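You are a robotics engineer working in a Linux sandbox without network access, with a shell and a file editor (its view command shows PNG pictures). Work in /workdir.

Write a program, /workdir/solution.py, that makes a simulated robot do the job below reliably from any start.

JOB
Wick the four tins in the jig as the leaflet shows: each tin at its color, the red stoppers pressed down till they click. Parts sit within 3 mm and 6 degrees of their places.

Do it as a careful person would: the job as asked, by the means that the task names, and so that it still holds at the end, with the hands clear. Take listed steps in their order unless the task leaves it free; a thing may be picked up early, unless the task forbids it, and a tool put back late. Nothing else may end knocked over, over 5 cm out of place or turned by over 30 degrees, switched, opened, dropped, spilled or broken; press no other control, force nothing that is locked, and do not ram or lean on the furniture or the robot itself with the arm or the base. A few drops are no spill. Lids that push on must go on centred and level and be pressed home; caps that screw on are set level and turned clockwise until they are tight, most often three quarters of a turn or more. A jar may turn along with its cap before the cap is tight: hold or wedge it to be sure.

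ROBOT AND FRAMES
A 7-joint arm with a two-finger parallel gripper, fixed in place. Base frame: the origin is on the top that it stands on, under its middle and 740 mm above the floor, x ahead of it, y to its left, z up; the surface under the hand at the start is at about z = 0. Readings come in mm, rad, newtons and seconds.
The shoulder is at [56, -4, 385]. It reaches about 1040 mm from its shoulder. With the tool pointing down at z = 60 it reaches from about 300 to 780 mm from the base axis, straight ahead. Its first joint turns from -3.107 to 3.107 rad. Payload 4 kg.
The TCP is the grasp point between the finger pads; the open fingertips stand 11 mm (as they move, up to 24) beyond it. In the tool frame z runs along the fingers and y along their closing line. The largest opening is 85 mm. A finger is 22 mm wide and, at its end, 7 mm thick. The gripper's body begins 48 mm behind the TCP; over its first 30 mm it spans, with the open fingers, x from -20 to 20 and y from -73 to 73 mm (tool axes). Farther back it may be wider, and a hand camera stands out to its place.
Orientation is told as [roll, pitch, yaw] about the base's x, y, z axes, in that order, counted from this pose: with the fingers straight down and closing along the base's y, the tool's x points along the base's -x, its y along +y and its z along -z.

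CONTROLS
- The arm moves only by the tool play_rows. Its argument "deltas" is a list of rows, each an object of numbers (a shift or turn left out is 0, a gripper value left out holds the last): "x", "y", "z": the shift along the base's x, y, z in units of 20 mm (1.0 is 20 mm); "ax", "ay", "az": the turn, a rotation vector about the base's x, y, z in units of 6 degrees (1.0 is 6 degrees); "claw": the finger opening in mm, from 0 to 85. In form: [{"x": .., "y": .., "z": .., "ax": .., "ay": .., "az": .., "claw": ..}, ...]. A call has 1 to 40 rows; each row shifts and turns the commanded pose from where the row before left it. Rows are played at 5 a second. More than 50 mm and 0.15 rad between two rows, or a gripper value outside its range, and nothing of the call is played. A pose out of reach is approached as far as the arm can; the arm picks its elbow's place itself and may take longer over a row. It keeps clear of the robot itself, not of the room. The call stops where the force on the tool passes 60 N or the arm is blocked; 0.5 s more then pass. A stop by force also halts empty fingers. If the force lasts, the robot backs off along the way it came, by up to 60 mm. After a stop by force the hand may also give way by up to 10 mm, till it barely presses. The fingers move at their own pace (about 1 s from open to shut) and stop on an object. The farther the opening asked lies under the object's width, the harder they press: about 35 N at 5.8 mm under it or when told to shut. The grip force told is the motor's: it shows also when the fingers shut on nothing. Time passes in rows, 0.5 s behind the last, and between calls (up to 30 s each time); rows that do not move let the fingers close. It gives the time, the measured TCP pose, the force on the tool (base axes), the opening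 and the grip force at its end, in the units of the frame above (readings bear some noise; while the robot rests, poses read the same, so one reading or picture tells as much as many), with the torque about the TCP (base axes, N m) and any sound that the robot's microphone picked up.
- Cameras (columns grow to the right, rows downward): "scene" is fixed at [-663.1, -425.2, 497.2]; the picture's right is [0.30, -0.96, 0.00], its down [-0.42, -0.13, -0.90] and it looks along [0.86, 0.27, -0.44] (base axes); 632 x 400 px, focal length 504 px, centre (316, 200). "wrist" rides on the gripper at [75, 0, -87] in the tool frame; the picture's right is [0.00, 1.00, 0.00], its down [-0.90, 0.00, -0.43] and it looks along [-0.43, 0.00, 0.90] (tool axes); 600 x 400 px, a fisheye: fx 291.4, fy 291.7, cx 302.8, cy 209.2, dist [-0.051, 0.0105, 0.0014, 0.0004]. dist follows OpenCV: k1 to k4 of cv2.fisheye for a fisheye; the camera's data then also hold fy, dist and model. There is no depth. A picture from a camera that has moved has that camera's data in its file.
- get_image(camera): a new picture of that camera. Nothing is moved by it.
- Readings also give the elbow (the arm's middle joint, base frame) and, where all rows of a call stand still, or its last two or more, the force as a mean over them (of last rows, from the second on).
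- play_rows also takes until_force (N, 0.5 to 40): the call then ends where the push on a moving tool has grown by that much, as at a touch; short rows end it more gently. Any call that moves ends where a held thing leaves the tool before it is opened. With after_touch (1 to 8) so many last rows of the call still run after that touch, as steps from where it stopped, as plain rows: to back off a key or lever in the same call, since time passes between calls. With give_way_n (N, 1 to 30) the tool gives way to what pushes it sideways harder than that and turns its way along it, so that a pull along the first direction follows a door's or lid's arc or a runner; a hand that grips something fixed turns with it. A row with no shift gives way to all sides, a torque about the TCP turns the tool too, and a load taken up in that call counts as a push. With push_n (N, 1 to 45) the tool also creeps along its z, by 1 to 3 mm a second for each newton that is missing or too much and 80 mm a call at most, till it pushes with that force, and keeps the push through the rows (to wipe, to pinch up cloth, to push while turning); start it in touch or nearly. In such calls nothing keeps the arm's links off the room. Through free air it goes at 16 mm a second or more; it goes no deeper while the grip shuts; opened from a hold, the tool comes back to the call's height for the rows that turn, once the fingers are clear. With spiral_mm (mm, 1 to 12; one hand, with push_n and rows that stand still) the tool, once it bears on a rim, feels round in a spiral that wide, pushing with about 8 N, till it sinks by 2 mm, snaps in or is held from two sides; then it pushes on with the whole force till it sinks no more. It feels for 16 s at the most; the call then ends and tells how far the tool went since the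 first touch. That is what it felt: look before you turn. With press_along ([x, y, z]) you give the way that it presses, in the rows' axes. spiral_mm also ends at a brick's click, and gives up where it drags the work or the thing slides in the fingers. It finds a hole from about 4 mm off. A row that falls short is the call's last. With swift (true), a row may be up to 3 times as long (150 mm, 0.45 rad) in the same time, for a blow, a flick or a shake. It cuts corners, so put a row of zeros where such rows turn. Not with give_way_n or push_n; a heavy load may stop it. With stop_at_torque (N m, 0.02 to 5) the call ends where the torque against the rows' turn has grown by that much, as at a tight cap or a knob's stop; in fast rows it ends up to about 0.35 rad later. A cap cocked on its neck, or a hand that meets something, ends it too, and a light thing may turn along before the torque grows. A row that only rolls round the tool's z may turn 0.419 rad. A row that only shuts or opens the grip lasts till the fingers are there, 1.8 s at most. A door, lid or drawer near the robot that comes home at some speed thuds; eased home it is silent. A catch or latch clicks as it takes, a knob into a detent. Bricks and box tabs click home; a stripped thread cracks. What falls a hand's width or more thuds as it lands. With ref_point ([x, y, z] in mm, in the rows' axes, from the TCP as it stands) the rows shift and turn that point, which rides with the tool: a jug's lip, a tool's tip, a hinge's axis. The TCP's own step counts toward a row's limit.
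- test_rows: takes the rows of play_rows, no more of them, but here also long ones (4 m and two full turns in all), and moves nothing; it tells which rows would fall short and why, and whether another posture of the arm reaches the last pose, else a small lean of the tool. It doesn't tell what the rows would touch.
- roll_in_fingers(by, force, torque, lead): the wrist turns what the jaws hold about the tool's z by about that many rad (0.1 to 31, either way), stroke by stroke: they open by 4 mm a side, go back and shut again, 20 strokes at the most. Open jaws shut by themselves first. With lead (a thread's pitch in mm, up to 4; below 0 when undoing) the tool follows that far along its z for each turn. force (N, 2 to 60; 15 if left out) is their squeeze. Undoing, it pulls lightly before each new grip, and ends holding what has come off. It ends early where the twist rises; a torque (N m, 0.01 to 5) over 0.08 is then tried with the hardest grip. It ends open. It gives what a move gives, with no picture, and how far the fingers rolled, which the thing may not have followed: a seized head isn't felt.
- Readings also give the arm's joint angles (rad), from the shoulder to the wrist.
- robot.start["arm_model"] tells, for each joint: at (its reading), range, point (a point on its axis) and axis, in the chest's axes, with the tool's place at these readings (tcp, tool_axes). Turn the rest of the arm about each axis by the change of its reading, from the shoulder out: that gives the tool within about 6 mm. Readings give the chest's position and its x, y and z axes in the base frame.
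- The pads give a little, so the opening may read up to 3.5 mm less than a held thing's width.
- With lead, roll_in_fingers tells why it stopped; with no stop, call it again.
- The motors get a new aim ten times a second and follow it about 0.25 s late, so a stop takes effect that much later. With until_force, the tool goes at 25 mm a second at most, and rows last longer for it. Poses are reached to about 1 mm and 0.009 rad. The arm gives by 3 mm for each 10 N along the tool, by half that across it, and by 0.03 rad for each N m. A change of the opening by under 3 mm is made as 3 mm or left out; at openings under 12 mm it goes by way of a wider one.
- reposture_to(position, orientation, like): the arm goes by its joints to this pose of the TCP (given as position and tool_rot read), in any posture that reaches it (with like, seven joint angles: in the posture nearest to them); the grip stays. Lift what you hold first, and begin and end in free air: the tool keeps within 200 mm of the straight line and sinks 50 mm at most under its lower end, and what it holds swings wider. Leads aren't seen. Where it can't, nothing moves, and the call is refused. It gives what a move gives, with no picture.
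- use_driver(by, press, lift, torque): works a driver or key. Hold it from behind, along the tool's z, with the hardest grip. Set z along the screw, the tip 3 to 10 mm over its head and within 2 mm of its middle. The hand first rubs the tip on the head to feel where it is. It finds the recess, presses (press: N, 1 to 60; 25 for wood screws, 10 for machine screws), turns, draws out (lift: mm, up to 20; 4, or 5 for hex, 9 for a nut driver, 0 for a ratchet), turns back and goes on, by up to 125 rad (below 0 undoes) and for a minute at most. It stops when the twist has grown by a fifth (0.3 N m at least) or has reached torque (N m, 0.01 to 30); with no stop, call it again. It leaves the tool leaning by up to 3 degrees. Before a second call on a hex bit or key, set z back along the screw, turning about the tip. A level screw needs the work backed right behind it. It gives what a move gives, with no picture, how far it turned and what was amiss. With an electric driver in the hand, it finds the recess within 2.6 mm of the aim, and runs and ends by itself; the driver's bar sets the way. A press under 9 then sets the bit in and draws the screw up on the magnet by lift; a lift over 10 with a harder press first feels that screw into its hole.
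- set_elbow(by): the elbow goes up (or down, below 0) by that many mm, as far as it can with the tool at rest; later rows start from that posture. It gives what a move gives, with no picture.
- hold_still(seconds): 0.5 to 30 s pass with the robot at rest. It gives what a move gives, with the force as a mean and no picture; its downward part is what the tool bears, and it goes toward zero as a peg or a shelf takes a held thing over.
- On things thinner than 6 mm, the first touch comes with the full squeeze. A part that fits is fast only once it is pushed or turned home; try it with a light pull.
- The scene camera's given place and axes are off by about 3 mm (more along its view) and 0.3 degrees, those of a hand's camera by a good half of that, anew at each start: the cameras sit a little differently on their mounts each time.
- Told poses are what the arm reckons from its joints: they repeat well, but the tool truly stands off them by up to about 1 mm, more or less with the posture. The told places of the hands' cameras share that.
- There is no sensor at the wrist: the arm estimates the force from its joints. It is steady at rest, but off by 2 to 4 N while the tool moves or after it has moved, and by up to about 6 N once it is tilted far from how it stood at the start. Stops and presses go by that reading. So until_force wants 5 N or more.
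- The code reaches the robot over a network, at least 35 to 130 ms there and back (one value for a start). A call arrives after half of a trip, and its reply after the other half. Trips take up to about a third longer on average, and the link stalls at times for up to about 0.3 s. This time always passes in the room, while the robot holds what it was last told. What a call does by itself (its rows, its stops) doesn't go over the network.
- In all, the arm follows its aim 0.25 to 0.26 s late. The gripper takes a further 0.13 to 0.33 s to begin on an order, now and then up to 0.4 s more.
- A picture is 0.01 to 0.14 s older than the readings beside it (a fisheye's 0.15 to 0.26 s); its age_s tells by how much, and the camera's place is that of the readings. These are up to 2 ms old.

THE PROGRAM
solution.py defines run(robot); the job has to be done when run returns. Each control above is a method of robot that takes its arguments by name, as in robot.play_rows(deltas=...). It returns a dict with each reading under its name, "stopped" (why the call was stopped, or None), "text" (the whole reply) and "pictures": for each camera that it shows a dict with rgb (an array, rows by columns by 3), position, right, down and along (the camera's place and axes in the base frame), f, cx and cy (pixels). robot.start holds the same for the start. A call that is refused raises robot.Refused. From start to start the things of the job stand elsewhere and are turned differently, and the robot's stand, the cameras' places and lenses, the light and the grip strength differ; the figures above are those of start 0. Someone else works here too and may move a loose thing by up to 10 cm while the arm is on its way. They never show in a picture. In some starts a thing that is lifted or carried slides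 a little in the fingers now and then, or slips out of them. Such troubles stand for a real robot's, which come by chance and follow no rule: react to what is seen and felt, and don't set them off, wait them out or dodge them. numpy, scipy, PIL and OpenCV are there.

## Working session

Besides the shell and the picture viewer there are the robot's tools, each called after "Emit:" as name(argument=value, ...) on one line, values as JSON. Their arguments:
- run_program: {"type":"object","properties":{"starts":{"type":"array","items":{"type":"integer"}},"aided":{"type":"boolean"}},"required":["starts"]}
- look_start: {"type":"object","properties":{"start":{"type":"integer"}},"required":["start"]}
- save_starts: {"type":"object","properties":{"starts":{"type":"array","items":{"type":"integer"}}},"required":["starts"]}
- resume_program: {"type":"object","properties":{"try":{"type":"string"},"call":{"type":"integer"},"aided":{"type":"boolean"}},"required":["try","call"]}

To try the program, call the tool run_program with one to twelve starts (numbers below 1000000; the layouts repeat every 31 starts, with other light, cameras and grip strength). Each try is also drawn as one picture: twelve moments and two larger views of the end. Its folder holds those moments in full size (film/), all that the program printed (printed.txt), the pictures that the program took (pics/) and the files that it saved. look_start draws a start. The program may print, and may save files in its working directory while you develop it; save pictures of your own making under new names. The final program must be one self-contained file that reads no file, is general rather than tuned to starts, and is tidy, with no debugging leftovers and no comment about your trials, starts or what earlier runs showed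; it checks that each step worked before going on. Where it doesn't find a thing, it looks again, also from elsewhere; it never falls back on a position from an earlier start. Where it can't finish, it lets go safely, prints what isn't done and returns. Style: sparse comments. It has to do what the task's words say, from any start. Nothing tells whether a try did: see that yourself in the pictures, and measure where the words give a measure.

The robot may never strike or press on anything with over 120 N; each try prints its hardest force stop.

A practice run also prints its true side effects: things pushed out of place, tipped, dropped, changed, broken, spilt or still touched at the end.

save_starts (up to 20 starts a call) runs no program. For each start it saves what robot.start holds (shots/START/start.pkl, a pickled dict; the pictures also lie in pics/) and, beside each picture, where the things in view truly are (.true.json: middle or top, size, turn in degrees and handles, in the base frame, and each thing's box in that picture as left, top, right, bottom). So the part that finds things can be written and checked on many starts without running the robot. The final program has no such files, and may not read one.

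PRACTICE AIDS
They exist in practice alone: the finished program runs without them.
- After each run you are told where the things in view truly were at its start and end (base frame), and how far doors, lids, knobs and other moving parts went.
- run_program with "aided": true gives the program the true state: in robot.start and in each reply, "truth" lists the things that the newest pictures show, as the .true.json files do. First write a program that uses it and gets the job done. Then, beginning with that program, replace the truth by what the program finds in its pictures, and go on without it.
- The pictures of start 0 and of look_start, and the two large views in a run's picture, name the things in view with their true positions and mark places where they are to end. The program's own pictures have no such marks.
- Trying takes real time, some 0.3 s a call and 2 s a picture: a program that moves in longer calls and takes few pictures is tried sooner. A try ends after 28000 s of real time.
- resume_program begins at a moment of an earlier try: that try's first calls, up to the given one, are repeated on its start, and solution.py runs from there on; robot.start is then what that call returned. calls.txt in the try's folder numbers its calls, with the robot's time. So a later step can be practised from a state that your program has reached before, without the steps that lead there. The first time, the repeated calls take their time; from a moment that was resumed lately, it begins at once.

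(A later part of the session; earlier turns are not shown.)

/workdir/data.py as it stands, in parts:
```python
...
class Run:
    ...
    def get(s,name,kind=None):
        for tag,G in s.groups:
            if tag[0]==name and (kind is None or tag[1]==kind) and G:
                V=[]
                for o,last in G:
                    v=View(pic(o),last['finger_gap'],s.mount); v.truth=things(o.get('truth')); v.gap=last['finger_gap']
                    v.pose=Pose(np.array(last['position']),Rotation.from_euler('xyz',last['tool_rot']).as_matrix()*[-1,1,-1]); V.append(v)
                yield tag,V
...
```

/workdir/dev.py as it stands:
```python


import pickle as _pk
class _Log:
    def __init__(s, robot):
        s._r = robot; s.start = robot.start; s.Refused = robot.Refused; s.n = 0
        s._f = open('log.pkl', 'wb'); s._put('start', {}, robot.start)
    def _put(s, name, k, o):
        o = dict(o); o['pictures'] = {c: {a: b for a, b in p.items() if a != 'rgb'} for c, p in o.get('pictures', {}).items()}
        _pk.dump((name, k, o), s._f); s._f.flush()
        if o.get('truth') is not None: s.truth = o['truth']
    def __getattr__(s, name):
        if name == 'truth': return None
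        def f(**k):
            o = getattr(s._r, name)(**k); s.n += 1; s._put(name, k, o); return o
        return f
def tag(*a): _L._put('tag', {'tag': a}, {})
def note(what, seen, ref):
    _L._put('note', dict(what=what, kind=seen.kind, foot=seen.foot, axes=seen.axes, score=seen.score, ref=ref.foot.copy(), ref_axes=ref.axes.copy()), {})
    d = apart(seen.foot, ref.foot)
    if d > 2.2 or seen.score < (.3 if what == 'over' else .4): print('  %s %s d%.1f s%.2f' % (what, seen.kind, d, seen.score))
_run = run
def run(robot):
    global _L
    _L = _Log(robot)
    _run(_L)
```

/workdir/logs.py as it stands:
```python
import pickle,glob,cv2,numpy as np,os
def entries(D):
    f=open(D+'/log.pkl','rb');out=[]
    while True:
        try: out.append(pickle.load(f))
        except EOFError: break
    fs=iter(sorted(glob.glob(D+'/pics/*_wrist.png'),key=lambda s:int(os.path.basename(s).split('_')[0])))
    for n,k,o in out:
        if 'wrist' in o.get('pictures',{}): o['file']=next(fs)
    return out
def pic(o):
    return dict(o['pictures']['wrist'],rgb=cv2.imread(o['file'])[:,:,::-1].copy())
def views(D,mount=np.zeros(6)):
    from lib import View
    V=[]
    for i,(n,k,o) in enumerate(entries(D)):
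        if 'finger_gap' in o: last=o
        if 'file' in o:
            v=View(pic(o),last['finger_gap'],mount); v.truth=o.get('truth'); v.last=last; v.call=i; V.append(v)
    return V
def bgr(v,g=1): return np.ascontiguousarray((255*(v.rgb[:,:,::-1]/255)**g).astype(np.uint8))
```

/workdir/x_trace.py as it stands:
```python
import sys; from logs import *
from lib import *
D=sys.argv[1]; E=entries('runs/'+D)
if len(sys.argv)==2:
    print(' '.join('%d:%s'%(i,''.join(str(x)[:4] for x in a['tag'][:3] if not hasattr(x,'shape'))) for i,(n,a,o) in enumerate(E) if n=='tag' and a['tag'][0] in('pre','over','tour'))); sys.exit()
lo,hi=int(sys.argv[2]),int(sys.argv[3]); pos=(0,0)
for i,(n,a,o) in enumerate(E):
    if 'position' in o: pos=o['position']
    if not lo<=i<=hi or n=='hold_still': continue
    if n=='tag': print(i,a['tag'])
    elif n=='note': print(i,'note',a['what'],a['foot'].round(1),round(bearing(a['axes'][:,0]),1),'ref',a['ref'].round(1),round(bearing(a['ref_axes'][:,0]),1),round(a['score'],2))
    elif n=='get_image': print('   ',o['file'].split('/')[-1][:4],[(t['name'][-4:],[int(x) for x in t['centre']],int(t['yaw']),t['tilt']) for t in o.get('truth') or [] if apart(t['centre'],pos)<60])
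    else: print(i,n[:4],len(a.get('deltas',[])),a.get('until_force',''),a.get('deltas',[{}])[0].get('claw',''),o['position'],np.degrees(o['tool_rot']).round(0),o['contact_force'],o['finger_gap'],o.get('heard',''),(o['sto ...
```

```bash
cd /workdir; rm -rf runs/013_start6 runs/013_start9
```

```text
(no output)
```

Emit:
run_program(starts=[6,9,20,24,25,26,27,28,29,30], aided=true)

```text
start 6: the program ran to its end; ended at 826 s after 630 calls; force stops 0; side effects: none; picture: runs/014_start6/film.png
truly, at the start (base frame, mm): teal tin middle [659.0, 83.0, 21.0], turned -93.0 degrees; waxed wick middle [599.0, -12.0, 37.0], turned 138.0 degrees; wick bar middle [162.0, -18.0, 6.0], turned -47.0 degrees; pink tin middle [498.0, 317.0, 21.0], turned -16.0 degrees; waxed wick middle [595.0, -60.0, 37.0], turned -139.0 degrees; wick bar middle [242.0, -352.0, 6.0], turned 133.0 degrees; yellow tin middle [690.0, 289.0, 21.0], turned 166.0 degrees; waxed wick middle [498.0, 8.0, 37.0], turned 136.0 degrees; wick bar middle [348.0, -360.0, 6.0], turned -175.0 degrees; blue tin middle [472.0, 201.0, 21.0], turned -149.0 degrees; waxed wick middle [459.0, -167.0, 37.0], turned 164.0 degrees; wick bar middle [245.0, -225.0, 6.0], turned -52.0 degrees; red wick stopper middle [375.0, -145.0, 7.0], turned -121.0 degrees; red wick stopper middle [355.0, -196.0, 7.0], turned -170.0 degrees; red wick stopper middle [325.0, -160.0, 7.0], turned 83.0 degrees; red wick stopper middle [263.0, -184.0, 7.0], turned -134.0 degrees
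truly, at the end (base frame, mm): teal tin middle [514.0, 115.0, 29.0], turned -86.0 degrees; waxed wick middle [452.0, 50.0, 49.0], turned 154.0 degrees; wick bar middle [514.0, 114.0, 51.0], turned 134.0 degrees; pink tin middle [452.0, 51.0, 29.0], turned -41.0 degrees; waxed wick middle [515.0, 114.0, 49.0], turned -123.0 degrees; wick bar middle [324.0, -77.0, 51.0], turned 135.0 degrees; yellow tin middle [388.0, -13.0, 29.0], turned 144.0 degrees; waxed wick middle [388.0, -14.0, 49.0], turned 139.0 degrees; wick bar middle [387.0, -14.0, 51.0], turned -44.0 degrees; blue tin middle [324.0, -77.0, 29.0], turned 162.0 degrees; waxed wick middle [324.0, -77.0, 49.0], turned 169.0 degrees; wick bar middle [452.0, 50.0, 51.0], turned -44.0 degrees; red wick stopper middle [324.0, -77.0, 64.0], turned -114.0 degrees; red wick stopper middle [452.0, 50.0, 64.0], turned -125.0 degrees; red wick stopper middle [515.0, 114.0, 64.0], turned 129.0 degrees; red wick stopper middle [388.0, -14.0, 64.0], turned -89.0 degrees
  stock 16 / 16 min 0.43
  at bar d3.9 s0.09
At the pink tin: the bar is no longer where it was; looking again.
  stock 6 / 6 min 0.62
  way [2, 5, 5, 5, 5, 5, 5, 5, 5]
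  over bar d2.3 s0.43
  top press True tilt 0
  top press True tilt 0
All four tins are wicked.

start 9: the program ran to its end; ended at 874 s after 633 calls; force stops 0; side effects: none; picture: runs/014_start9/film.png
truly, at the start (base frame, mm): teal tin middle [402.0, 535.0, 21.0], turned -56.0 degrees; waxed wick middle [317.0, 431.0, 25.0], turned 21.0 degrees; wick bar middle [159.0, 229.0, 6.0], turned -69.0 degrees; pink tin middle [290.0, 708.0, 21.0], turned 173.0 degrees; waxed wick middle [457.0, 418.0, 37.0], turned -70.0 degrees; wick bar middle [369.0, 109.0, 6.0], turned -69.0 degrees; yellow tin middle [444.0, 632.0, 21.0], turned -98.0 degrees; waxed wick middle [375.0, 337.0, 41.0], turned -94.0 degrees; wick bar middle [395.0, -11.0, 6.0], turned 107.0 degrees; blue tin middle [192.0, 599.0, 21.0], turned 80.0 degrees; waxed wick middle [441.0, 321.0, 37.0], turned 40.0 degrees; wick bar middle [263.0, 91.0, 6.0], turned 166.0 degrees; red wick stopper middle [333.0, 224.0, 7.0], turned -109.0 degrees; red wick stopper middle [416.0, 208.0, 7.0], turned 88.0 degrees; red wick stopper middle [437.0, 253.0, 7.0], turned 111.0 degrees; red wick stopper middle [436.0, 96.0, 7.0], turned -88.0 degrees
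truly, at the end (base frame, mm): teal tin middle [284.0, 495.0, 29.0], turned -41.0 degrees; waxed wick middle [284.0, 406.0, 49.0], turned 3.0 degrees; wick bar middle [283.0, 496.0, 51.0], turned 0.0 degrees; pink tin middle [283.0, 406.0, 29.0], turned 158.0 degrees; waxed wick middle [283.0, 225.0, 49.0], turned -66.0 degrees; wick bar middle [283.0, 315.0, 51.0], turned 0.0 degrees; yellow tin middle [283.0, 315.0, 29.0], turned -98.0 degrees; waxed wick middle [283.0, 316.0, 49.0], turned -96.0 degrees; wick bar middle [283.0, 225.0, 51.0], turned 180.0 degrees; blue tin middle [283.0, 226.0, 29.0], turned 50.0 degrees; waxed wick middle [284.0, 496.0, 49.0], turned 64.0 degrees; wick bar middle [284.0, 405.0, 51.0], turned 180.0 degrees; red wick stopper middle [284.0, 496.0, 64.0], turned -84.0 degrees; red wick stopper middle [283.0, 225.0, 64.0], turned 106.0 degrees; red wick stopper middle [284.0, 406.0, 64.0], turned 143.0 degrees; red wick stopper middle [283.0, 316.0, 64.0], turned -46.0 degrees
  stock 15 / 16 min 0.50
  stock 16 / 16 min 0.52 wick[351. 429.   9.] l63
  top press True tilt 0
  top press True tilt 8
All four tins are wicked.

start 20: the program ran to its end; ended at 911 s after 666 calls; force stops 0; side effects: none; picture: runs/014_start20/film.png
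truly, at the start (base frame, mm): teal tin middle [422.0, 390.0, 21.0], turned -78.0 degrees; waxed wick middle [357.0, 383.0, 37.0], turned -118.0 degrees; wick bar middle [172.0, 68.0, 6.0], turned -173.0 degrees; pink tin middle [128.0, 553.0, 21.0], turned -70.0 degrees; waxed wick middle [337.0, 241.0, 37.0], turned -57.0 degrees; wick bar middle [136.0, -144.0, 6.0], turned 161.0 degrees; yellow tin middle [392.0, 523.0, 21.0], turned -26.0 degrees; waxed wick middle [459.0, 188.0, 37.0], turned -13.0 degrees; wick bar middle [320.0, -104.0, 6.0], turned 109.0 degrees; blue tin middle [241.0, 469.0, 21.0], turned -162.0 degrees; waxed wick middle [426.0, 108.0, 37.0], turned -164.0 degrees; wick bar middle [455.0, -110.0, 6.0], turned 121.0 degrees; red wick stopper middle [342.0, 152.0, 7.0], turned -114.0 degrees; red wick stopper middle [326.0, 5.0, 7.0], turned 111.0 degrees; red wick stopper middle [391.0, 73.0, 7.0], turned -107.0 degrees; red wick stopper middle [414.0, -3.0, 7.0], turned 77.0 degrees
truly, at the end (base frame, mm): teal tin middle [283.0, 345.0, 29.0], turned -63.0 degrees; waxed wick middle [283.0, 76.0, 49.0], turned -154.0 degrees; wick bar middle [284.0, 344.0, 51.0], turned -179.0 degrees; pink tin middle [283.0, 255.0, 29.0], turned -119.0 degrees; waxed wick middle [284.0, 345.0, 49.0], turned -42.0 degrees; wick bar middle [283.0, 256.0, 51.0], turned -180.0 degrees; yellow tin middle [283.0, 166.0, 29.0], turned -41.0 degrees; waxed wick middle [284.0, 256.0, 49.0], turned 11.0 degrees; wick bar middle [283.0, 166.0, 51.0], turned 180.0 degrees; blue tin middle [283.0, 76.0, 29.0], turned 140.0 degrees; waxed wick middle [284.0, 167.0, 49.0], turned -150.0 degrees; wick bar middle [284.0, 76.0, 51.0], turned 180.0 degrees;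 red wick stopper middle [284.0, 345.0, 64.0], turned -82.0 degrees; red wick stopper middle [284.0, 256.0, 64.0], turned 157.0 degrees; red wick stopper middle [283.0, 76.0, 64.0], turned -102.0 degrees; red wick stopper middle [284.0, 167.0, 64.0], turned 100.0 degrees
  stock 16 / 16 min 0.49
  bar dz -2.9 [0. 0.] tilt 0
  over bar d1.6 s0.14
At the pink tin: the bar has slid in the fingers; looking again.
  stock 6 / 6 min 0.63
  top press True tilt 0
  stopper dz 2.1 [0. 0.] tilt 16
At the teal tin: the arm stopped (stopped in row 1: the held thing left the tool; the commanded pose is now the measured one); looking again.
  stock 1 / 1 min 0.48 stopper[284. 346.  57.] l0
All four tins are wicked.

start 24: the program ran to its end; ended at 782 s after 586 calls; force stops 0; side effects: none; picture: runs/014_start24/film.png
truly, at the start (base frame, mm): teal tin middle [405.0, 541.0, 21.0], turned -57.0 degrees; waxed wick middle [349.0, 470.0, 37.0], turned -173.0 degrees; wick bar middle [363.0, 29.0, 6.0], turned 86.0 degrees; pink tin middle [206.0, 747.0, 21.0], turned -128.0 degrees; waxed wick middle [398.0, 400.0, 41.0], turned -90.0 degrees; wick bar middle [190.0, -46.0, 6.0], turned -152.0 degrees; yellow tin middle [357.0, 656.0, 21.0], turned -120.0 degrees; waxed wick middle [450.0, 330.0, 37.0], turned 90.0 degrees; wick bar middle [429.0, 149.0, 6.0], turned 105.0 degrees; blue tin middle [172.0, 516.0, 21.0], turned 149.0 degrees; waxed wick middle [442.0, 278.0, 37.0], turned 104.0 degrees; wick bar middle [309.0, 71.0, 6.0], turned -102.0 degrees; red wick stopper middle [337.0, 260.0, 7.0], turned -71.0 degrees; red wick stopper middle [255.0, 108.0, 7.0], turned -18.0 degrees; red wick stopper middle [363.0, 214.0, 7.0], turned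 -108.0 degrees; red wick stopper middle [383.0, 127.0, 7.0], turned 176.0 degrees
truly, at the end (base frame, mm): teal tin middle [283.0, 495.0, 29.0], turned -71.0 degrees; waxed wick middle [284.0, 315.0, 49.0], turned -173.0 degrees; wick bar middle [283.0, 315.0, 51.0], turned 180.0 degrees; pink tin middle [283.0, 405.0, 29.0], turned -120.0 degrees; waxed wick middle [284.0, 406.0, 49.0], turned -83.0 degrees; wick bar middle [284.0, 494.0, 51.0], turned -177.0 degrees; yellow tin middle [282.0, 315.0, 29.0], turned -128.0 degrees; waxed wick middle [284.0, 495.0, 49.0], turned 113.0 degrees; wick bar middle [283.0, 406.0, 51.0], turned 180.0 degrees; blue tin middle [283.0, 225.0, 29.0], turned 119.0 degrees; waxed wick middle [283.0, 225.0, 49.0], turned 113.0 degrees; wick bar middle [282.0, 225.0, 51.0], turned 0.0 degrees; red wick stopper middle [284.0, 494.0, 64.0], turned -38.0 degrees; red wick stopper middle [284.0, 406.0, 64.0], turned 11.0 degrees; red wick stopper middle [284.0, 315.0, 64.0], turned -85.0 degrees; red wick stopper middle [283.0, 225.0, 64.0], turned -158.0 degrees
  stock 16 / 16 min 0.59
  wick dz -2.9 [0. 0.] tilt 0
  bar dz -3.3 [0. 0.] tilt -2
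  top press True tilt 8
  stopper dz 2.2 [0. 0.] tilt 12
  top press True tilt 12
All four tins are wicked.

start 25: the program ran to its end; ended at 816 s after 609 calls; force stops 0; side effects: none; picture: runs/014_start25/film.png
truly, at the start (base frame, mm): teal tin middle [359.0, 445.0, 21.0], turned -69.0 degrees; waxed wick middle [286.0, 328.0, 37.0], turned 97.0 degrees; wick bar middle [299.0, 97.0, 6.0], turned -92.0 degrees; pink tin middle [108.0, 583.0, 21.0], turned 143.0 degrees; waxed wick middle [356.0, 142.0, 37.0], turned 48.0 degrees; wick bar middle [330.0, -9.0, 6.0], turned 1.0 degrees; yellow tin middle [325.0, 551.0, 21.0], turned -20.0 degrees; waxed wick middle [313.0, 259.0, 37.0], turned 70.0 degrees; wick bar middle [352.0, -98.0, 6.0], turned 19.0 degrees; blue tin middle [223.0, 537.0, 21.0], turned 179.0 degrees; waxed wick middle [410.0, 290.0, 37.0], turned 163.0 degrees; wick bar middle [247.0, -30.0, 6.0], turned 90.0 degrees; red wick stopper middle [411.0, 157.0, 7.0], turned -100.0 degrees; red wick stopper middle [294.0, 162.0, 7.0], turned -108.0 degrees; red wick stopper middle [385.0, 62.0, 7.0], turned -114.0 degrees; red wick stopper middle [420.0, 12.0, 7.0], turned 139.0 degrees
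truly, at the end (base frame, mm): teal tin middle [233.0, 396.0, 29.0], turned -62.0 degrees; waxed wick middle [233.0, 305.0, 49.0], turned 102.0 degrees; wick bar middle [233.0, 397.0, 51.0], turned 0.0 degrees; pink tin middle [233.0, 305.0, 29.0], turned 121.0 degrees; waxed wick middle [232.0, 396.0, 49.0], turned 87.0 degrees; wick bar middle [233.0, 125.0, 51.0], turned 0.0 degrees; yellow tin middle [233.0, 215.0, 29.0], turned -27.0 degrees; wick bar middle [233.0, 215.0, 51.0], turned 0.0 degrees; blue tin middle [233.0, 125.0, 29.0], turned 132.0 degrees; waxed wick middle [233.0, 216.0, 49.0], turned 171.0 degrees; wick bar middle [232.0, 305.0, 51.0], turned 180.0 degrees; red wick stopper middle [233.0, 305.0, 64.0], turned -71.0 degrees; red wick stopper middle [232.0, 396.0, 64.0], turned -67.0 degrees; red wick stopper middle [232.0, 125.0, 64.0], turned 158.0 degrees; red wick stopper middle [233.0, 216.0, 64.0], turned -176.0 degrees; wick rest middle [348.0, 275.0, 4.0], turned -90.0 degrees
  stock 16 / 16 min 0.46
  at wick d0.4 s0.36
  post bar d2.7 s0.53
  righting bar [-0.6  2.6  0. ] 0 -1
  top press True tilt 8
  top press True tilt 0
All four tins are wicked.

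start 26: the program ran to its end; ended at 1821 s after 1209 calls; force stops 0; side effects: none; picture: runs/014_start26/film.png
truly, at the start (base frame, mm): teal tin middle [403.0, 460.0, 21.0], turned -90.0 degrees; waxed wick middle [404.0, 383.0, 37.0], turned -28.0 degrees; wick bar middle [402.0, -187.0, 6.0], turned -170.0 degrees; pink tin middle [309.0, 629.0, 21.0], turned 7.0 degrees; waxed wick middle [446.0, 359.0, 37.0], turned 51.0 degrees; wick bar middle [453.0, -104.0, 6.0], turned -177.0 degrees; yellow tin middle [456.0, 552.0, 21.0], turned -26.0 degrees; waxed wick middle [348.0, 154.0, 37.0], turned 98.0 degrees; wick bar middle [254.0, -38.0, 6.0], turned 99.0 degrees; blue tin middle [156.0, 419.0, 21.0], turned 123.0 degrees; waxed wick middle [437.0, 248.0, 37.0], turned 108.0 degrees; wick bar middle [338.0, 7.0, 6.0], turned -115.0 degrees; red wick stopper middle [339.0, 103.0, 7.0], turned -11.0 degrees; red wick stopper middle [423.0, 66.0, 7.0], turned -169.0 degrees; red wick stopper middle [439.0, 110.0, 7.0], turned -139.0 degrees; red wick stopper middle [405.0, -57.0, 7.0], turned 94.0 degrees
truly, at the end (base frame, mm): teal tin middle [283.0, 396.0, 29.0], turned -84.0 degrees; waxed wick middle [283.0, 306.0, 49.0], turned -28.0 degrees; wick bar middle [284.0, 215.0, 51.0], turned 180.0 degrees; pink tin middle [283.0, 306.0, 29.0], turned 0.0 degrees; waxed wick middle [284.0, 215.0, 49.0], turned 44.0 degrees; wick bar middle [283.0, 124.0, 51.0], turned 180.0 degrees; yellow tin middle [283.0, 215.0, 29.0], turned -81.0 degrees; waxed wick middle [283.0, 125.0, 49.0], turned 99.0 degrees; wick bar middle [284.0, 395.0, 51.0], turned 180.0 degrees; blue tin middle [283.0, 125.0, 29.0], turned 78.0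 degrees; waxed wick middle [283.0, 395.0, 49.0], turned 136.0 degrees; wick bar middle [283.0, 305.0, 51.0], turned 0.0 degrees; red wick stopper middle [283.0, 125.0, 64.0], turned -157.0 degrees; red wick stopper middle [284.0, 215.0, 64.0], turned -129.0 degrees; red wick stopper middle [140.0, 310.0, 7.0], turned 75.0 degrees; wick rest middle [374.0, 292.0, 4.0], turned -86.0 degrees
  stock 16 / 16 min 0.50
  at tin d5.9 s0.09
At the yellow tin: the tin is no longer where it was; looking again.
  stock 15 / 15 min 0.49
  bar dz -2.2 [0. 0.] tilt 0
At the blue tin: the arm stopped (the held thing left the tool; the commanded pose is now the measured one); looking again.
  stock 4 / 4 min 0.56
  over stopper d1.1 s0.26
  stopper dz 29.4 [0. 0.] tilt 16
  stopper dz 29.3 [0. 0.] tilt 16
  stopper dz 29.2 [1.2 0. ] tilt 16
  stopper dz 29.5 [0.  1.2] tilt 16
  stopper dz 29.6 [-1.2  0. ] tilt 16
  stopper dz 29.4 [-0.  -1.2] tilt 16
  stopper dz 29.4 [2.5 0. ] tilt 16
  stopper dz 29.6 [1.3 2.2] tilt 16
  stopper dz 29.2 [-1.2  2.2] tilt 16
  stopper dz 29.4 [-2.5  0. ] tilt 16
  stopper dz 29.4 [-1.3 -2.2] tilt 16
  stopper dz 29.5 [ 1.3 -2.2] tilt 16
At the pink tin: the stopper does not go into its seat; looking again.
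  stock 2 / 2 min 0.53
  at stopper d0.3 s0.37
At the pink tin: the stopper is not in the fingers; looking again.
  stock 2 / 2 min 0.53
  at stopper d0.4 s0.36
At the pink tin: the stopper is not in the fingers; looking again.
  stock 2 / 2 min 0.54
  at stopper d0.5 s0.33
At the pink tin: the stopper is not in the fingers; looking again.
  stock 2 / 2 min 0.53
  at stopper d0.3 s0.36
At the pink tin: the stopper is not in the fingers; looking again.
  stock 2 / 2 min 0.53
  at stopper d0.2 s0.39
At the pink tin: the stopper is not in the fingers; looking again.
  stock 2 / 2 min 0.53
  at stopper d0.5 s0.36
At the teal tin: the stopper is not in the fingers; looking again.
  stock 2 / 2 min 0.53
  at stopper d0.4 s0.38
At the teal tin: the stopper is not in the fingers; looking again.
  stock 2 / 2 min 0.53
  at stopper d1.5 s0.36
At the teal tin: the stopper is not in the fingers; looking again.
  stock 2 / 2 min 0.54
  at stopper d0.3 s0.38
At the teal tin: the stopper is not in the fingers; looking again.
  stock 2 / 2 min 0.53
  at stopper d1.7 s0.36
At the teal tin: the stopper is not in the fingers; looking again.
  stock 2 / 2 min 0.53
  at stopper d0.3 s0.37
At the teal tin: the stopper is not in the fingers; looking again.
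  stock 2 / 2 min 0.54
Not done: stopper at pocket 3, stopper at pocket 4

start 27: the program ran to its end; ended at 942 s after 688 calls; force stops 0; side effects: none; picture: runs/014_start27/film.png
truly, at the start (base frame, mm): teal tin middle [423.0, 509.0, 21.0], turned 83.0 degrees; waxed wick middle [358.0, 493.0, 37.0], turned 154.0 degrees; wick bar middle [317.0, 60.0, 6.0], turned -162.0 degrees; pink tin middle [188.0, 587.0, 21.0], turned 64.0 degrees; waxed wick middle [449.0, 415.0, 37.0], turned -42.0 degrees; wick bar middle [227.0, -50.0, 6.0], turned -151.0 degrees; yellow tin middle [407.0, 700.0, 21.0], turned 167.0 degrees; waxed wick middle [352.0, 305.0, 37.0], turned 85.0 degrees; wick bar middle [188.0, 32.0, 6.0], turned -65.0 degrees; blue tin middle [276.0, 581.0, 21.0], turned 92.0 degrees; waxed wick middle [463.0, 280.0, 37.0], turned 95.0 degrees; wick bar middle [373.0, -47.0, 6.0], turned -143.0 degrees; red wick stopper middle [343.0, 259.0, 7.0], turned 159.0 degrees; red wick stopper middle [411.0, 119.0, 7.0], turned -17.0 degrees; red wick stopper middle [456.0, 236.0, 7.0], turned -2.0 degrees
truly, at the end (base frame, mm): teal tin middle [283.0, 446.0, 29.0], turned 91.0 degrees; waxed wick middle [284.0, 175.0, 49.0], turned 142.0 degrees; wick bar middle [284.0, 175.0, 51.0], turned 180.0 degrees; pink tin middle [283.0, 356.0, 29.0], turned 49.0 degrees; waxed wick middle [284.0, 355.0, 49.0], turned -27.0 degrees; wick bar middle [284.0, 355.0, 51.0], turned 0.0 degrees; yellow tin middle [282.0, 265.0, 29.0], turned 144.0 degrees; waxed wick middle [283.0, 265.0, 49.0], turned 87.0 degrees; wick bar middle [284.0, 444.0, 51.0], turned 180.0 degrees; blue tin middle [284.0, 176.0, 29.0], turned 64.0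 degrees; waxed wick middle [284.0, 445.0, 49.0], turned 120.0 degrees; wick bar middle [283.0, 265.0, 51.0], turned 0.0 degrees; red wick stopper middle [284.0, 355.0, 64.0], turned 173.0 degrees; red wick stopper middle [284.0, 175.0, 64.0], turned 15.0 degrees; red wick stopper middle [283.0, 265.0, 64.0], turned 22.0 degrees; red wick stopper middle [284.0, 445.0, 64.0], turned -103.0 degrees
truly, parts that move: light switch rocker turns from -7 (shut) to 7 (open) degrees: 7 at the start, 7 to 7 on the way, 7 at the end
  stock 16 / 16 min 0.42
At the blue tin: the arm stopped (stopped in row 5: the held thing left the tool; the commanded pose is now the measured one); looking again.
  stock 16 / 16 min 0.42
  at tin d0.6 s0.08
At the yellow tin: the tin is no longer where it was; looking again.
  stock 15 / 15 min 0.43
  way [7, 7]
  way [7, 10]
  over stopper d0.8 s0.27
  top press True tilt 4
All four tins are wicked.

start 28: the program ran to its end; ended at 756 s after 574 calls; force stops 0; side effects: none; picture: runs/014_start28/film.png
truly, at the start (base frame, mm): teal tin middle [467.0, -59.0, 21.0], turned -154.0 degrees; waxed wick middle [484.0, -155.0, 37.0], turned -99.0 degrees; wick bar middle [60.0, -185.0, 6.0], turned -129.0 degrees; pink tin middle [425.0, 225.0, 21.0], turned 9.0 degrees; waxed wick middle [363.0, -147.0, 37.0], turned -106.0 degrees; wick bar middle [80.0, -412.0, 6.0], turned -98.0 degrees; yellow tin middle [618.0, -16.0, 21.0], turned -154.0 degrees; waxed wick middle [363.0, -265.0, 37.0], turned -145.0 degrees; wick bar middle [-44.0, -180.0, 6.0], turned 110.0 degrees; blue tin middle [485.0, 86.0, 21.0], turned -153.0 degrees; waxed wick middle [317.0, -246.0, 41.0], turned -135.0 degrees; wick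 bar middle [-43.0, -266.0, 6.0], turned -59.0 degrees; red wick stopper middle [287.0, -195.0, 7.0], turned 157.0 degrees; red wick stopper middle [118.0, -315.0, 7.0], turned -151.0 degrees; red wick stopper middle [249.0, -292.0, 7.0], turned -38.0 degrees; red wick stopper middle [286.0, -437.0, 7.0], turned 10.0 degrees
truly, at the end (base frame, mm): teal tin middle [374.0, -27.0, 29.0], turned -146.0 degrees; waxed wick middle [374.0, -27.0, 49.0], turned -83.0 degrees; wick bar middle [374.0, -28.0, 51.0], turned -45.0 degrees; pink tin middle [309.0, -90.0, 29.0], turned -51.0 degrees; waxed wick middle [246.0, -155.0, 49.0], turned -157.0 degrees; wick bar middle [182.0, -218.0, 51.0], turned -45.0 degrees; yellow tin middle [246.0, -154.0, 29.0], turned 162.0 degrees; waxed wick middle [308.0, -91.0, 49.0], turned -124.0 degrees; wick bar middle [309.0, -91.0, 51.0], turned 135.0 degrees; blue tin middle [182.0, -218.0, 29.0], turned 132.0 degrees; wick bar middle [246.0, -154.0, 51.0], turned -45.0 degrees; red wick stopper middle [374.0, -27.0, 64.0], turned -158.0 degrees; red wick stopper middle [182.0, -219.0, 64.0], turned -113.0 degrees; red wick stopper middle [246.0, -155.0, 64.0], turned -23.0 degrees; red wick stopper middle [308.0, -91.0, 64.0], turned 55.0 degrees; wick rest middle [370.0, -193.0, 4.0], turned -135.0 degrees
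  stock 16 / 16 min 0.43
  post bar d2.2 s0.58
  top press True tilt 16
  stopper dz 2.2 [0. 0.] tilt 12
All four tins are wicked.

start 29: the program ran to its end; ended at 730 s after 571 calls; force stops 0; side effects: none; picture: runs/014_start29/film.png
truly, at the start (base frame, mm): teal tin middle [360.0, 546.0, 21.0], turned 133.0 degrees; waxed wick middle [433.0, 519.0, 37.0], turned 145.0 degrees; wick bar middle [152.0, 330.0, 6.0], turned -85.0 degrees; pink tin middle [226.0, 731.0, 21.0], turned -61.0 degrees; waxed wick middle [351.0, 381.0, 37.0], turned 89.0 degrees; wick bar middle [183.0, 211.0, 6.0], turned -173.0 degrees; yellow tin middle [352.0, 655.0, 21.0], turned 85.0 degrees; waxed wick middle [454.0, 296.0, 37.0], turned -97.0 degrees; wick bar middle [319.0, 25.0, 6.0], turned 113.0 degrees; blue tin middle [134.0, 563.0, 21.0], turned -162.0 degrees; waxed wick middle [401.0, 247.0, 37.0], turned 0.0 degrees; wick bar middle [511.0, 33.0, 6.0], turned -57.0 degrees; red wick stopper middle [347.0, 286.0, 7.0], turned -134.0 degrees; red wick stopper middle [233.0, 148.0, 7.0], turned 129.0 degrees; red wick stopper middle [379.0, 159.0, 7.0], turned 164.0 degrees; red wick stopper middle [438.0, 219.0, 7.0], turned 95.0 degrees
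truly, at the end (base frame, mm): teal tin middle [283.0, 495.0, 29.0], turned 133.0 degrees; waxed wick middle [284.0, 496.0, 49.0], turned 152.0 degrees; wick bar middle [284.0, 224.0, 51.0], turned -180.0 degrees; pink tin middle [283.0, 405.0, 29.0], turned -92.0 degrees; wick bar middle [283.0, 495.0, 51.0], turned -180.0 degrees; yellow tin middle [282.0, 315.0, 29.0], turned 78.0 degrees; waxed wick middle [284.0, 315.0, 49.0], turned -77.0 degrees; wick bar middle [284.0, 404.0, 51.0], turned 180.0 degrees; blue tin middle [283.0, 225.0, 29.0], turned 160.0 degrees; waxed wick middle [283.0, 405.0, 49.0], turned 22.0 degrees; wick bar middle [283.0, 315.0, 51.0], turned 0.0 degrees; red wick stopper middle [283.0, 405.0, 64.0], turned -118.0 degrees; red wick stopper middle [284.0, 496.0, 64.0], turned 127.0 degrees; red wick stopper middle [284.0, 224.0, 64.0], turned 179.0 degrees; red wick stopper middle [284.0, 315.0, 64.0], turned 117.0 degrees; wick rest middle [398.0, 375.0, 4.0], turned -90.0 degrees
  stock 16 / 16 min 0.52
All four tins are wicked.

start 30: the program ran to its end; ended at 903 s after 676 calls; force stops 0; side effects: none; picture: runs/014_start30/film.png
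truly, at the start (base frame, mm): teal tin middle [435.0, 538.0, 21.0], turned 104.0 degrees; waxed wick middle [346.0, 543.0, 37.0], turned 31.0 degrees; wick bar middle [254.0, 68.0, 6.0], turned 152.0 degrees; pink tin middle [234.0, 689.0, 21.0], turned 14.0 degrees; waxed wick middle [452.0, 289.0, 37.0], turned 17.0 degrees; wick bar middle [146.0, 75.0, 6.0], turned 42.0 degrees; yellow tin middle [331.0, 684.0, 21.0], turned 73.0 degrees; waxed wick middle [359.0, 288.0, 37.0], turned 39.0 degrees; wick bar middle [481.0, -15.0, 6.0], turned -19.0 degrees; blue tin middle [74.0, 486.0, 21.0], turned -6.0 degrees; waxed wick middle [398.0, 250.0, 41.0], turned -90.0 degrees; wick bar middle [358.0, -4.0, 6.0], turned -149.0 degrees; red wick stopper middle [334.0, 114.0, 7.0], turned -49.0 degrees; red wick stopper middle [375.0, 139.0, 7.0], turned 124.0 degrees; red wick stopper middle [427.0, 170.0, 7.0], turned -149.0 degrees; red wick stopper middle [344.0, 195.0, 7.0], turned 168.0 degrees
truly, at the end (base frame, mm): teal tin middle [283.0, 446.0, 29.0], turned 111.0 degrees; waxed wick middle [284.0, 445.0, 49.0], turned 28.0 degrees; wick bar middle [284.0, 355.0, 51.0], turned 180.0 degrees; pink tin middle [283.0, 355.0, 29.0], turned 3.0 degrees; waxed wick middle [285.0, 355.0, 49.0], turned 37.0 degrees; wick bar middle [146.0, 75.0, 6.0], turned 42.0 degrees; yellow tin middle [283.0, 265.0, 29.0], turned 35.0 degrees; waxed wick middle [285.0, 265.0, 49.0], turned 40.0 degrees; wick bar middle [283.0, 174.0, 51.0], turned 0.0 degrees; blue tin middle [283.0, 175.0, 29.0], turned -51.0 degrees; waxed wick middle [284.0, 174.0, 49.0], turned -82.0 degrees; wick bar middle [284.0, 265.0, 51.0], turned -178.0 degrees; red wick stopper middle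 [334.0, 114.0, 7.0], turned -49.0 degrees; red wick stopper middle [284.0, 174.0, 64.0], turned 133.0 degrees; red wick stopper middle [285.0, 265.0, 64.0], turned -127.0 degrees; red wick stopper middle [285.0, 355.0, 64.0], turned -165.0 degrees
  stock 16 / 16 min 0.56
At the teal tin: no bar was found within reach; looking again.
  stock 5 / 5 min 0.64
At the teal tin: no bar was found within reach; looking again.
  stock 5 / 5 min 0.64
At the teal tin: no bar was found within reach; looking again.
  stock 5 / 5 min 0.64
At the teal tin: no bar was found within reach; looking again.
  stock 5 / 5 min 0.64
At the teal tin: no bar was found within reach; looking again.
  stock 5 / 5 min 0.65
At the teal tin: no bar was found within reach; looking again.
  stock 5 / 5 min 0.64
  top press True tilt 0
  stopper dz 2.1 [0. 0.] tilt 12
Not done: bar at pocket 4, stopper at pocket 4
```

```bash
cd /workdir
python3 - <<'E'
from logs import *
for D in ('014_start26','014_start20','014_start27'):
    E=entries('runs/'+D); seen=set(); print(D)
    for i,(n,a,o) in enumerate(E):
        if 'left the tool' in str(o.get('stopped')) or (o.get('heard') and 'snap' not in o['heard']): print(i,n,o['position'],o['finger_gap'],o.get('heard'),o['stopped'])
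        if n=='note' and a['what']=='over' and a['score']<.2: print(i,'low')
        for t in o.get('truth') or []:
            k=(t['name'],round(t['tilt']/10),tuple(np.round(np.array(t['centre'])/20)))
            if t['tilt']>6 and k not in seen and 'leaf' not in t['name']: seen.add(k); print('  ',i,t)
E
python3 x_trace.py 014_start20 | tr ' ' '\n' | tail -6 | tr '\n' ' '
```

```text
014_start26
578 reposture_to [374.1, 26.6, 164.0] 0.0 thud the held thing left the tool; the commanded pose is now the measured one
   578 {'name': 'red wick stopper', 'centre': [237.0, -20.0, 10.0], 'size': [16.0, 16.0, 13.0], 'yaw': -73.0, 'tilt': 115, 'foot_top_z': [-3.0, 22.0]}
   579 {'name': 'red wick stopper', 'centre': [231.0, -25.0, 7.0], 'size': [16.0, 16.0, 13.0], 'yaw': -111.0, 'tilt': 90, 'foot_top_z': [-3.0, 18.0]}
   720 {'name': 'red wick stopper', 'centre': [231.0, -25.0, 144.0], 'size': [16.0, 16.0, 13.0], 'yaw': -98.0, 'tilt': 90, 'foot_top_z': [134.0, 155.0]}
   721 {'name': 'red wick stopper', 'centre': [285.0, 305.0, 144.0], 'size': [16.0, 16.0, 13.0], 'yaw': -30.0, 'tilt': 90, 'foot_top_z': [133.0, 154.0]}
   722 {'name': 'red wick stopper', 'centre': [284.0, 305.0, 104.0], 'size': [16.0, 16.0, 13.0], 'yaw': -30.0, 'tilt': 90, 'foot_top_z': [93.0, 114.0]}
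   764 {'name': 'red wick stopper', 'centre': [132.0, 312.0, 143.0], 'size': [16.0, 16.0, 13.0], 'yaw': 75.0, 'tilt': 90, 'foot_top_z': [133.0, 154.0]}
   765 {'name': 'red wick stopper', 'centre': [132.0, 311.0, 47.0], 'size': [16.0, 16.0, 13.0], 'yaw': 75.0, 'tilt': 90, 'foot_top_z': [36.0, 57.0]}
   766 {'name': 'red wick stopper', 'centre': [132.0, 312.0, 7.0], 'size': [16.0, 16.0, 13.0], 'yaw': 75.0, 'tilt': 90, 'foot_top_z': [-3.0, 18.0]}
014_start20
   455 {'name': 'wick bar', 'centre': [139.0, -145.0, 140.0], 'size': [80.0, 16.0, 12.0], 'yaw': 162.0, 'tilt': 40, 'foot_top_z': [110.0, 170.0]}
   456 {'name': 'wick bar', 'centre': [287.0, 256.0, 139.0], 'size': [80.0, 16.0, 12.0], 'yaw': -180.0, 'tilt': 40, 'foot_top_z': [109.0, 169.0]}
   457 {'name': 'wick bar', 'centre': [287.0, 256.0, 100.0], 'size': [80.0, 16.0, 12.0], 'yaw': -180.0, 'tilt': 40, 'foot_top_z': [70.0, 130.0]}
461 low
   462 {'name': 'wick bar', 'centre': [287.0, 256.0, 169.0], 'size': [80.0, 16.0, 12.0], 'yaw': -180.0, 'tilt': 42, 'foot_top_z': [138.0, 201.0]}
   463 {'name': 'wick bar', 'centre': [135.0, 326.0, 169.0], 'size': [80.0, 16.0, 12.0], 'yaw': -135.0, 'tilt': 42, 'foot_top_z': [137.0, 200.0]}
   464 {'name': 'wick bar', 'centre': [135.0, 325.0, 54.0], 'size': [80.0, 16.0, 12.0], 'yaw': -135.0, 'tilt': 42, 'foot_top_z': [23.0, 86.0]}
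   465 {'name': 'wick bar', 'centre': [135.0, 325.0, 31.0], 'size': [80.0, 16.0, 12.0], 'yaw': -135.0, 'tilt': 42, 'foot_top_z': [0.0, 62.0]}
   764 {'name': 'red wick stopper', 'centre': [284.0, 345.0, 64.0], 'size': [16.0, 16.0, 13.0], 'yaw': -82.0, 'tilt': 7, 'foot_top_z': [56.0, 72.0]}
767 play_rows [280.0, 343.4, 100.6] 6.5 None stopped in row 1: the held thing left the tool; the commanded pose is now the measured one
014_start27
60 play_rows [276.2, 580.9, 165.1] 54.4 None stopped in row 5: the held thing left the tool; the commanded pose is now the measured one
645:overstop 681:prestop 702:overstop 726:prestop 745:overstop 771:tour Traceback (most recent call last):
  File "<stdin>", line 8, in <module>
KeyError: 'tilt'
```

```bash
cd /workdir && ls && wc -l src/*.py && cat build.py ed.py
```

```text
base.py
build.py
cal007.pkl
calib0.py
cam.py
data.py
dev.py
ed.py
lib.py
logs.py
m.py
mont.py
pics
runs
shots
solution.py
src
start0
t_aid.py
t_post.py
t_press.py
t_survey.py
v
x1.py
x2.py
x_eval.py
x_eval2.py
x_notes.py
x_over.py
x_plan.py
x_scan.py
x_trace.py
  109 src/a_head.py
  149 src/b_view.py
   82 src/c_jig.py
   96 src/d_match.py
  177 src/e_scan.py
   35 src/f_hand.py
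  172 src/g_arm.py
  144 src/h_plan.py
  143 src/i_bench.py
  228 src/j_job.py
 1335 total
import glob,sys,re
src=''.join(open(f).read() for f in sorted(glob.glob('src/*.py')))
open('lib.py','w').write(src)
if sys.argv[1:]==['final']:
    open('solution.py','w').write(''.join(l for l in src.splitlines(True) if not l.rstrip().endswith('#DBG')).rstrip()+'\n')
elif sys.argv[1:]!=['lib']:
    open('solution.py','w').write(src+''.join(open(f).read() for f in sys.argv[1:])+open('dev.py').read())
def sub(f,a,b):
    f='src/'+f+'.py'; s=open(f).read(); assert s.count(a)==1,(f,s.count(a),a); open(f,'w').write(s.replace(a,b))
def cut(f,a,b,new):
    f='src/'+f+'.py'; s=open(f).read(); assert s.count(a)==1,(f,s.count(a),a); i=s.index(a); j=s.index(b,i+1) if b else len(s); open(f,'w').write(s[:i]+new+s[j:])
```

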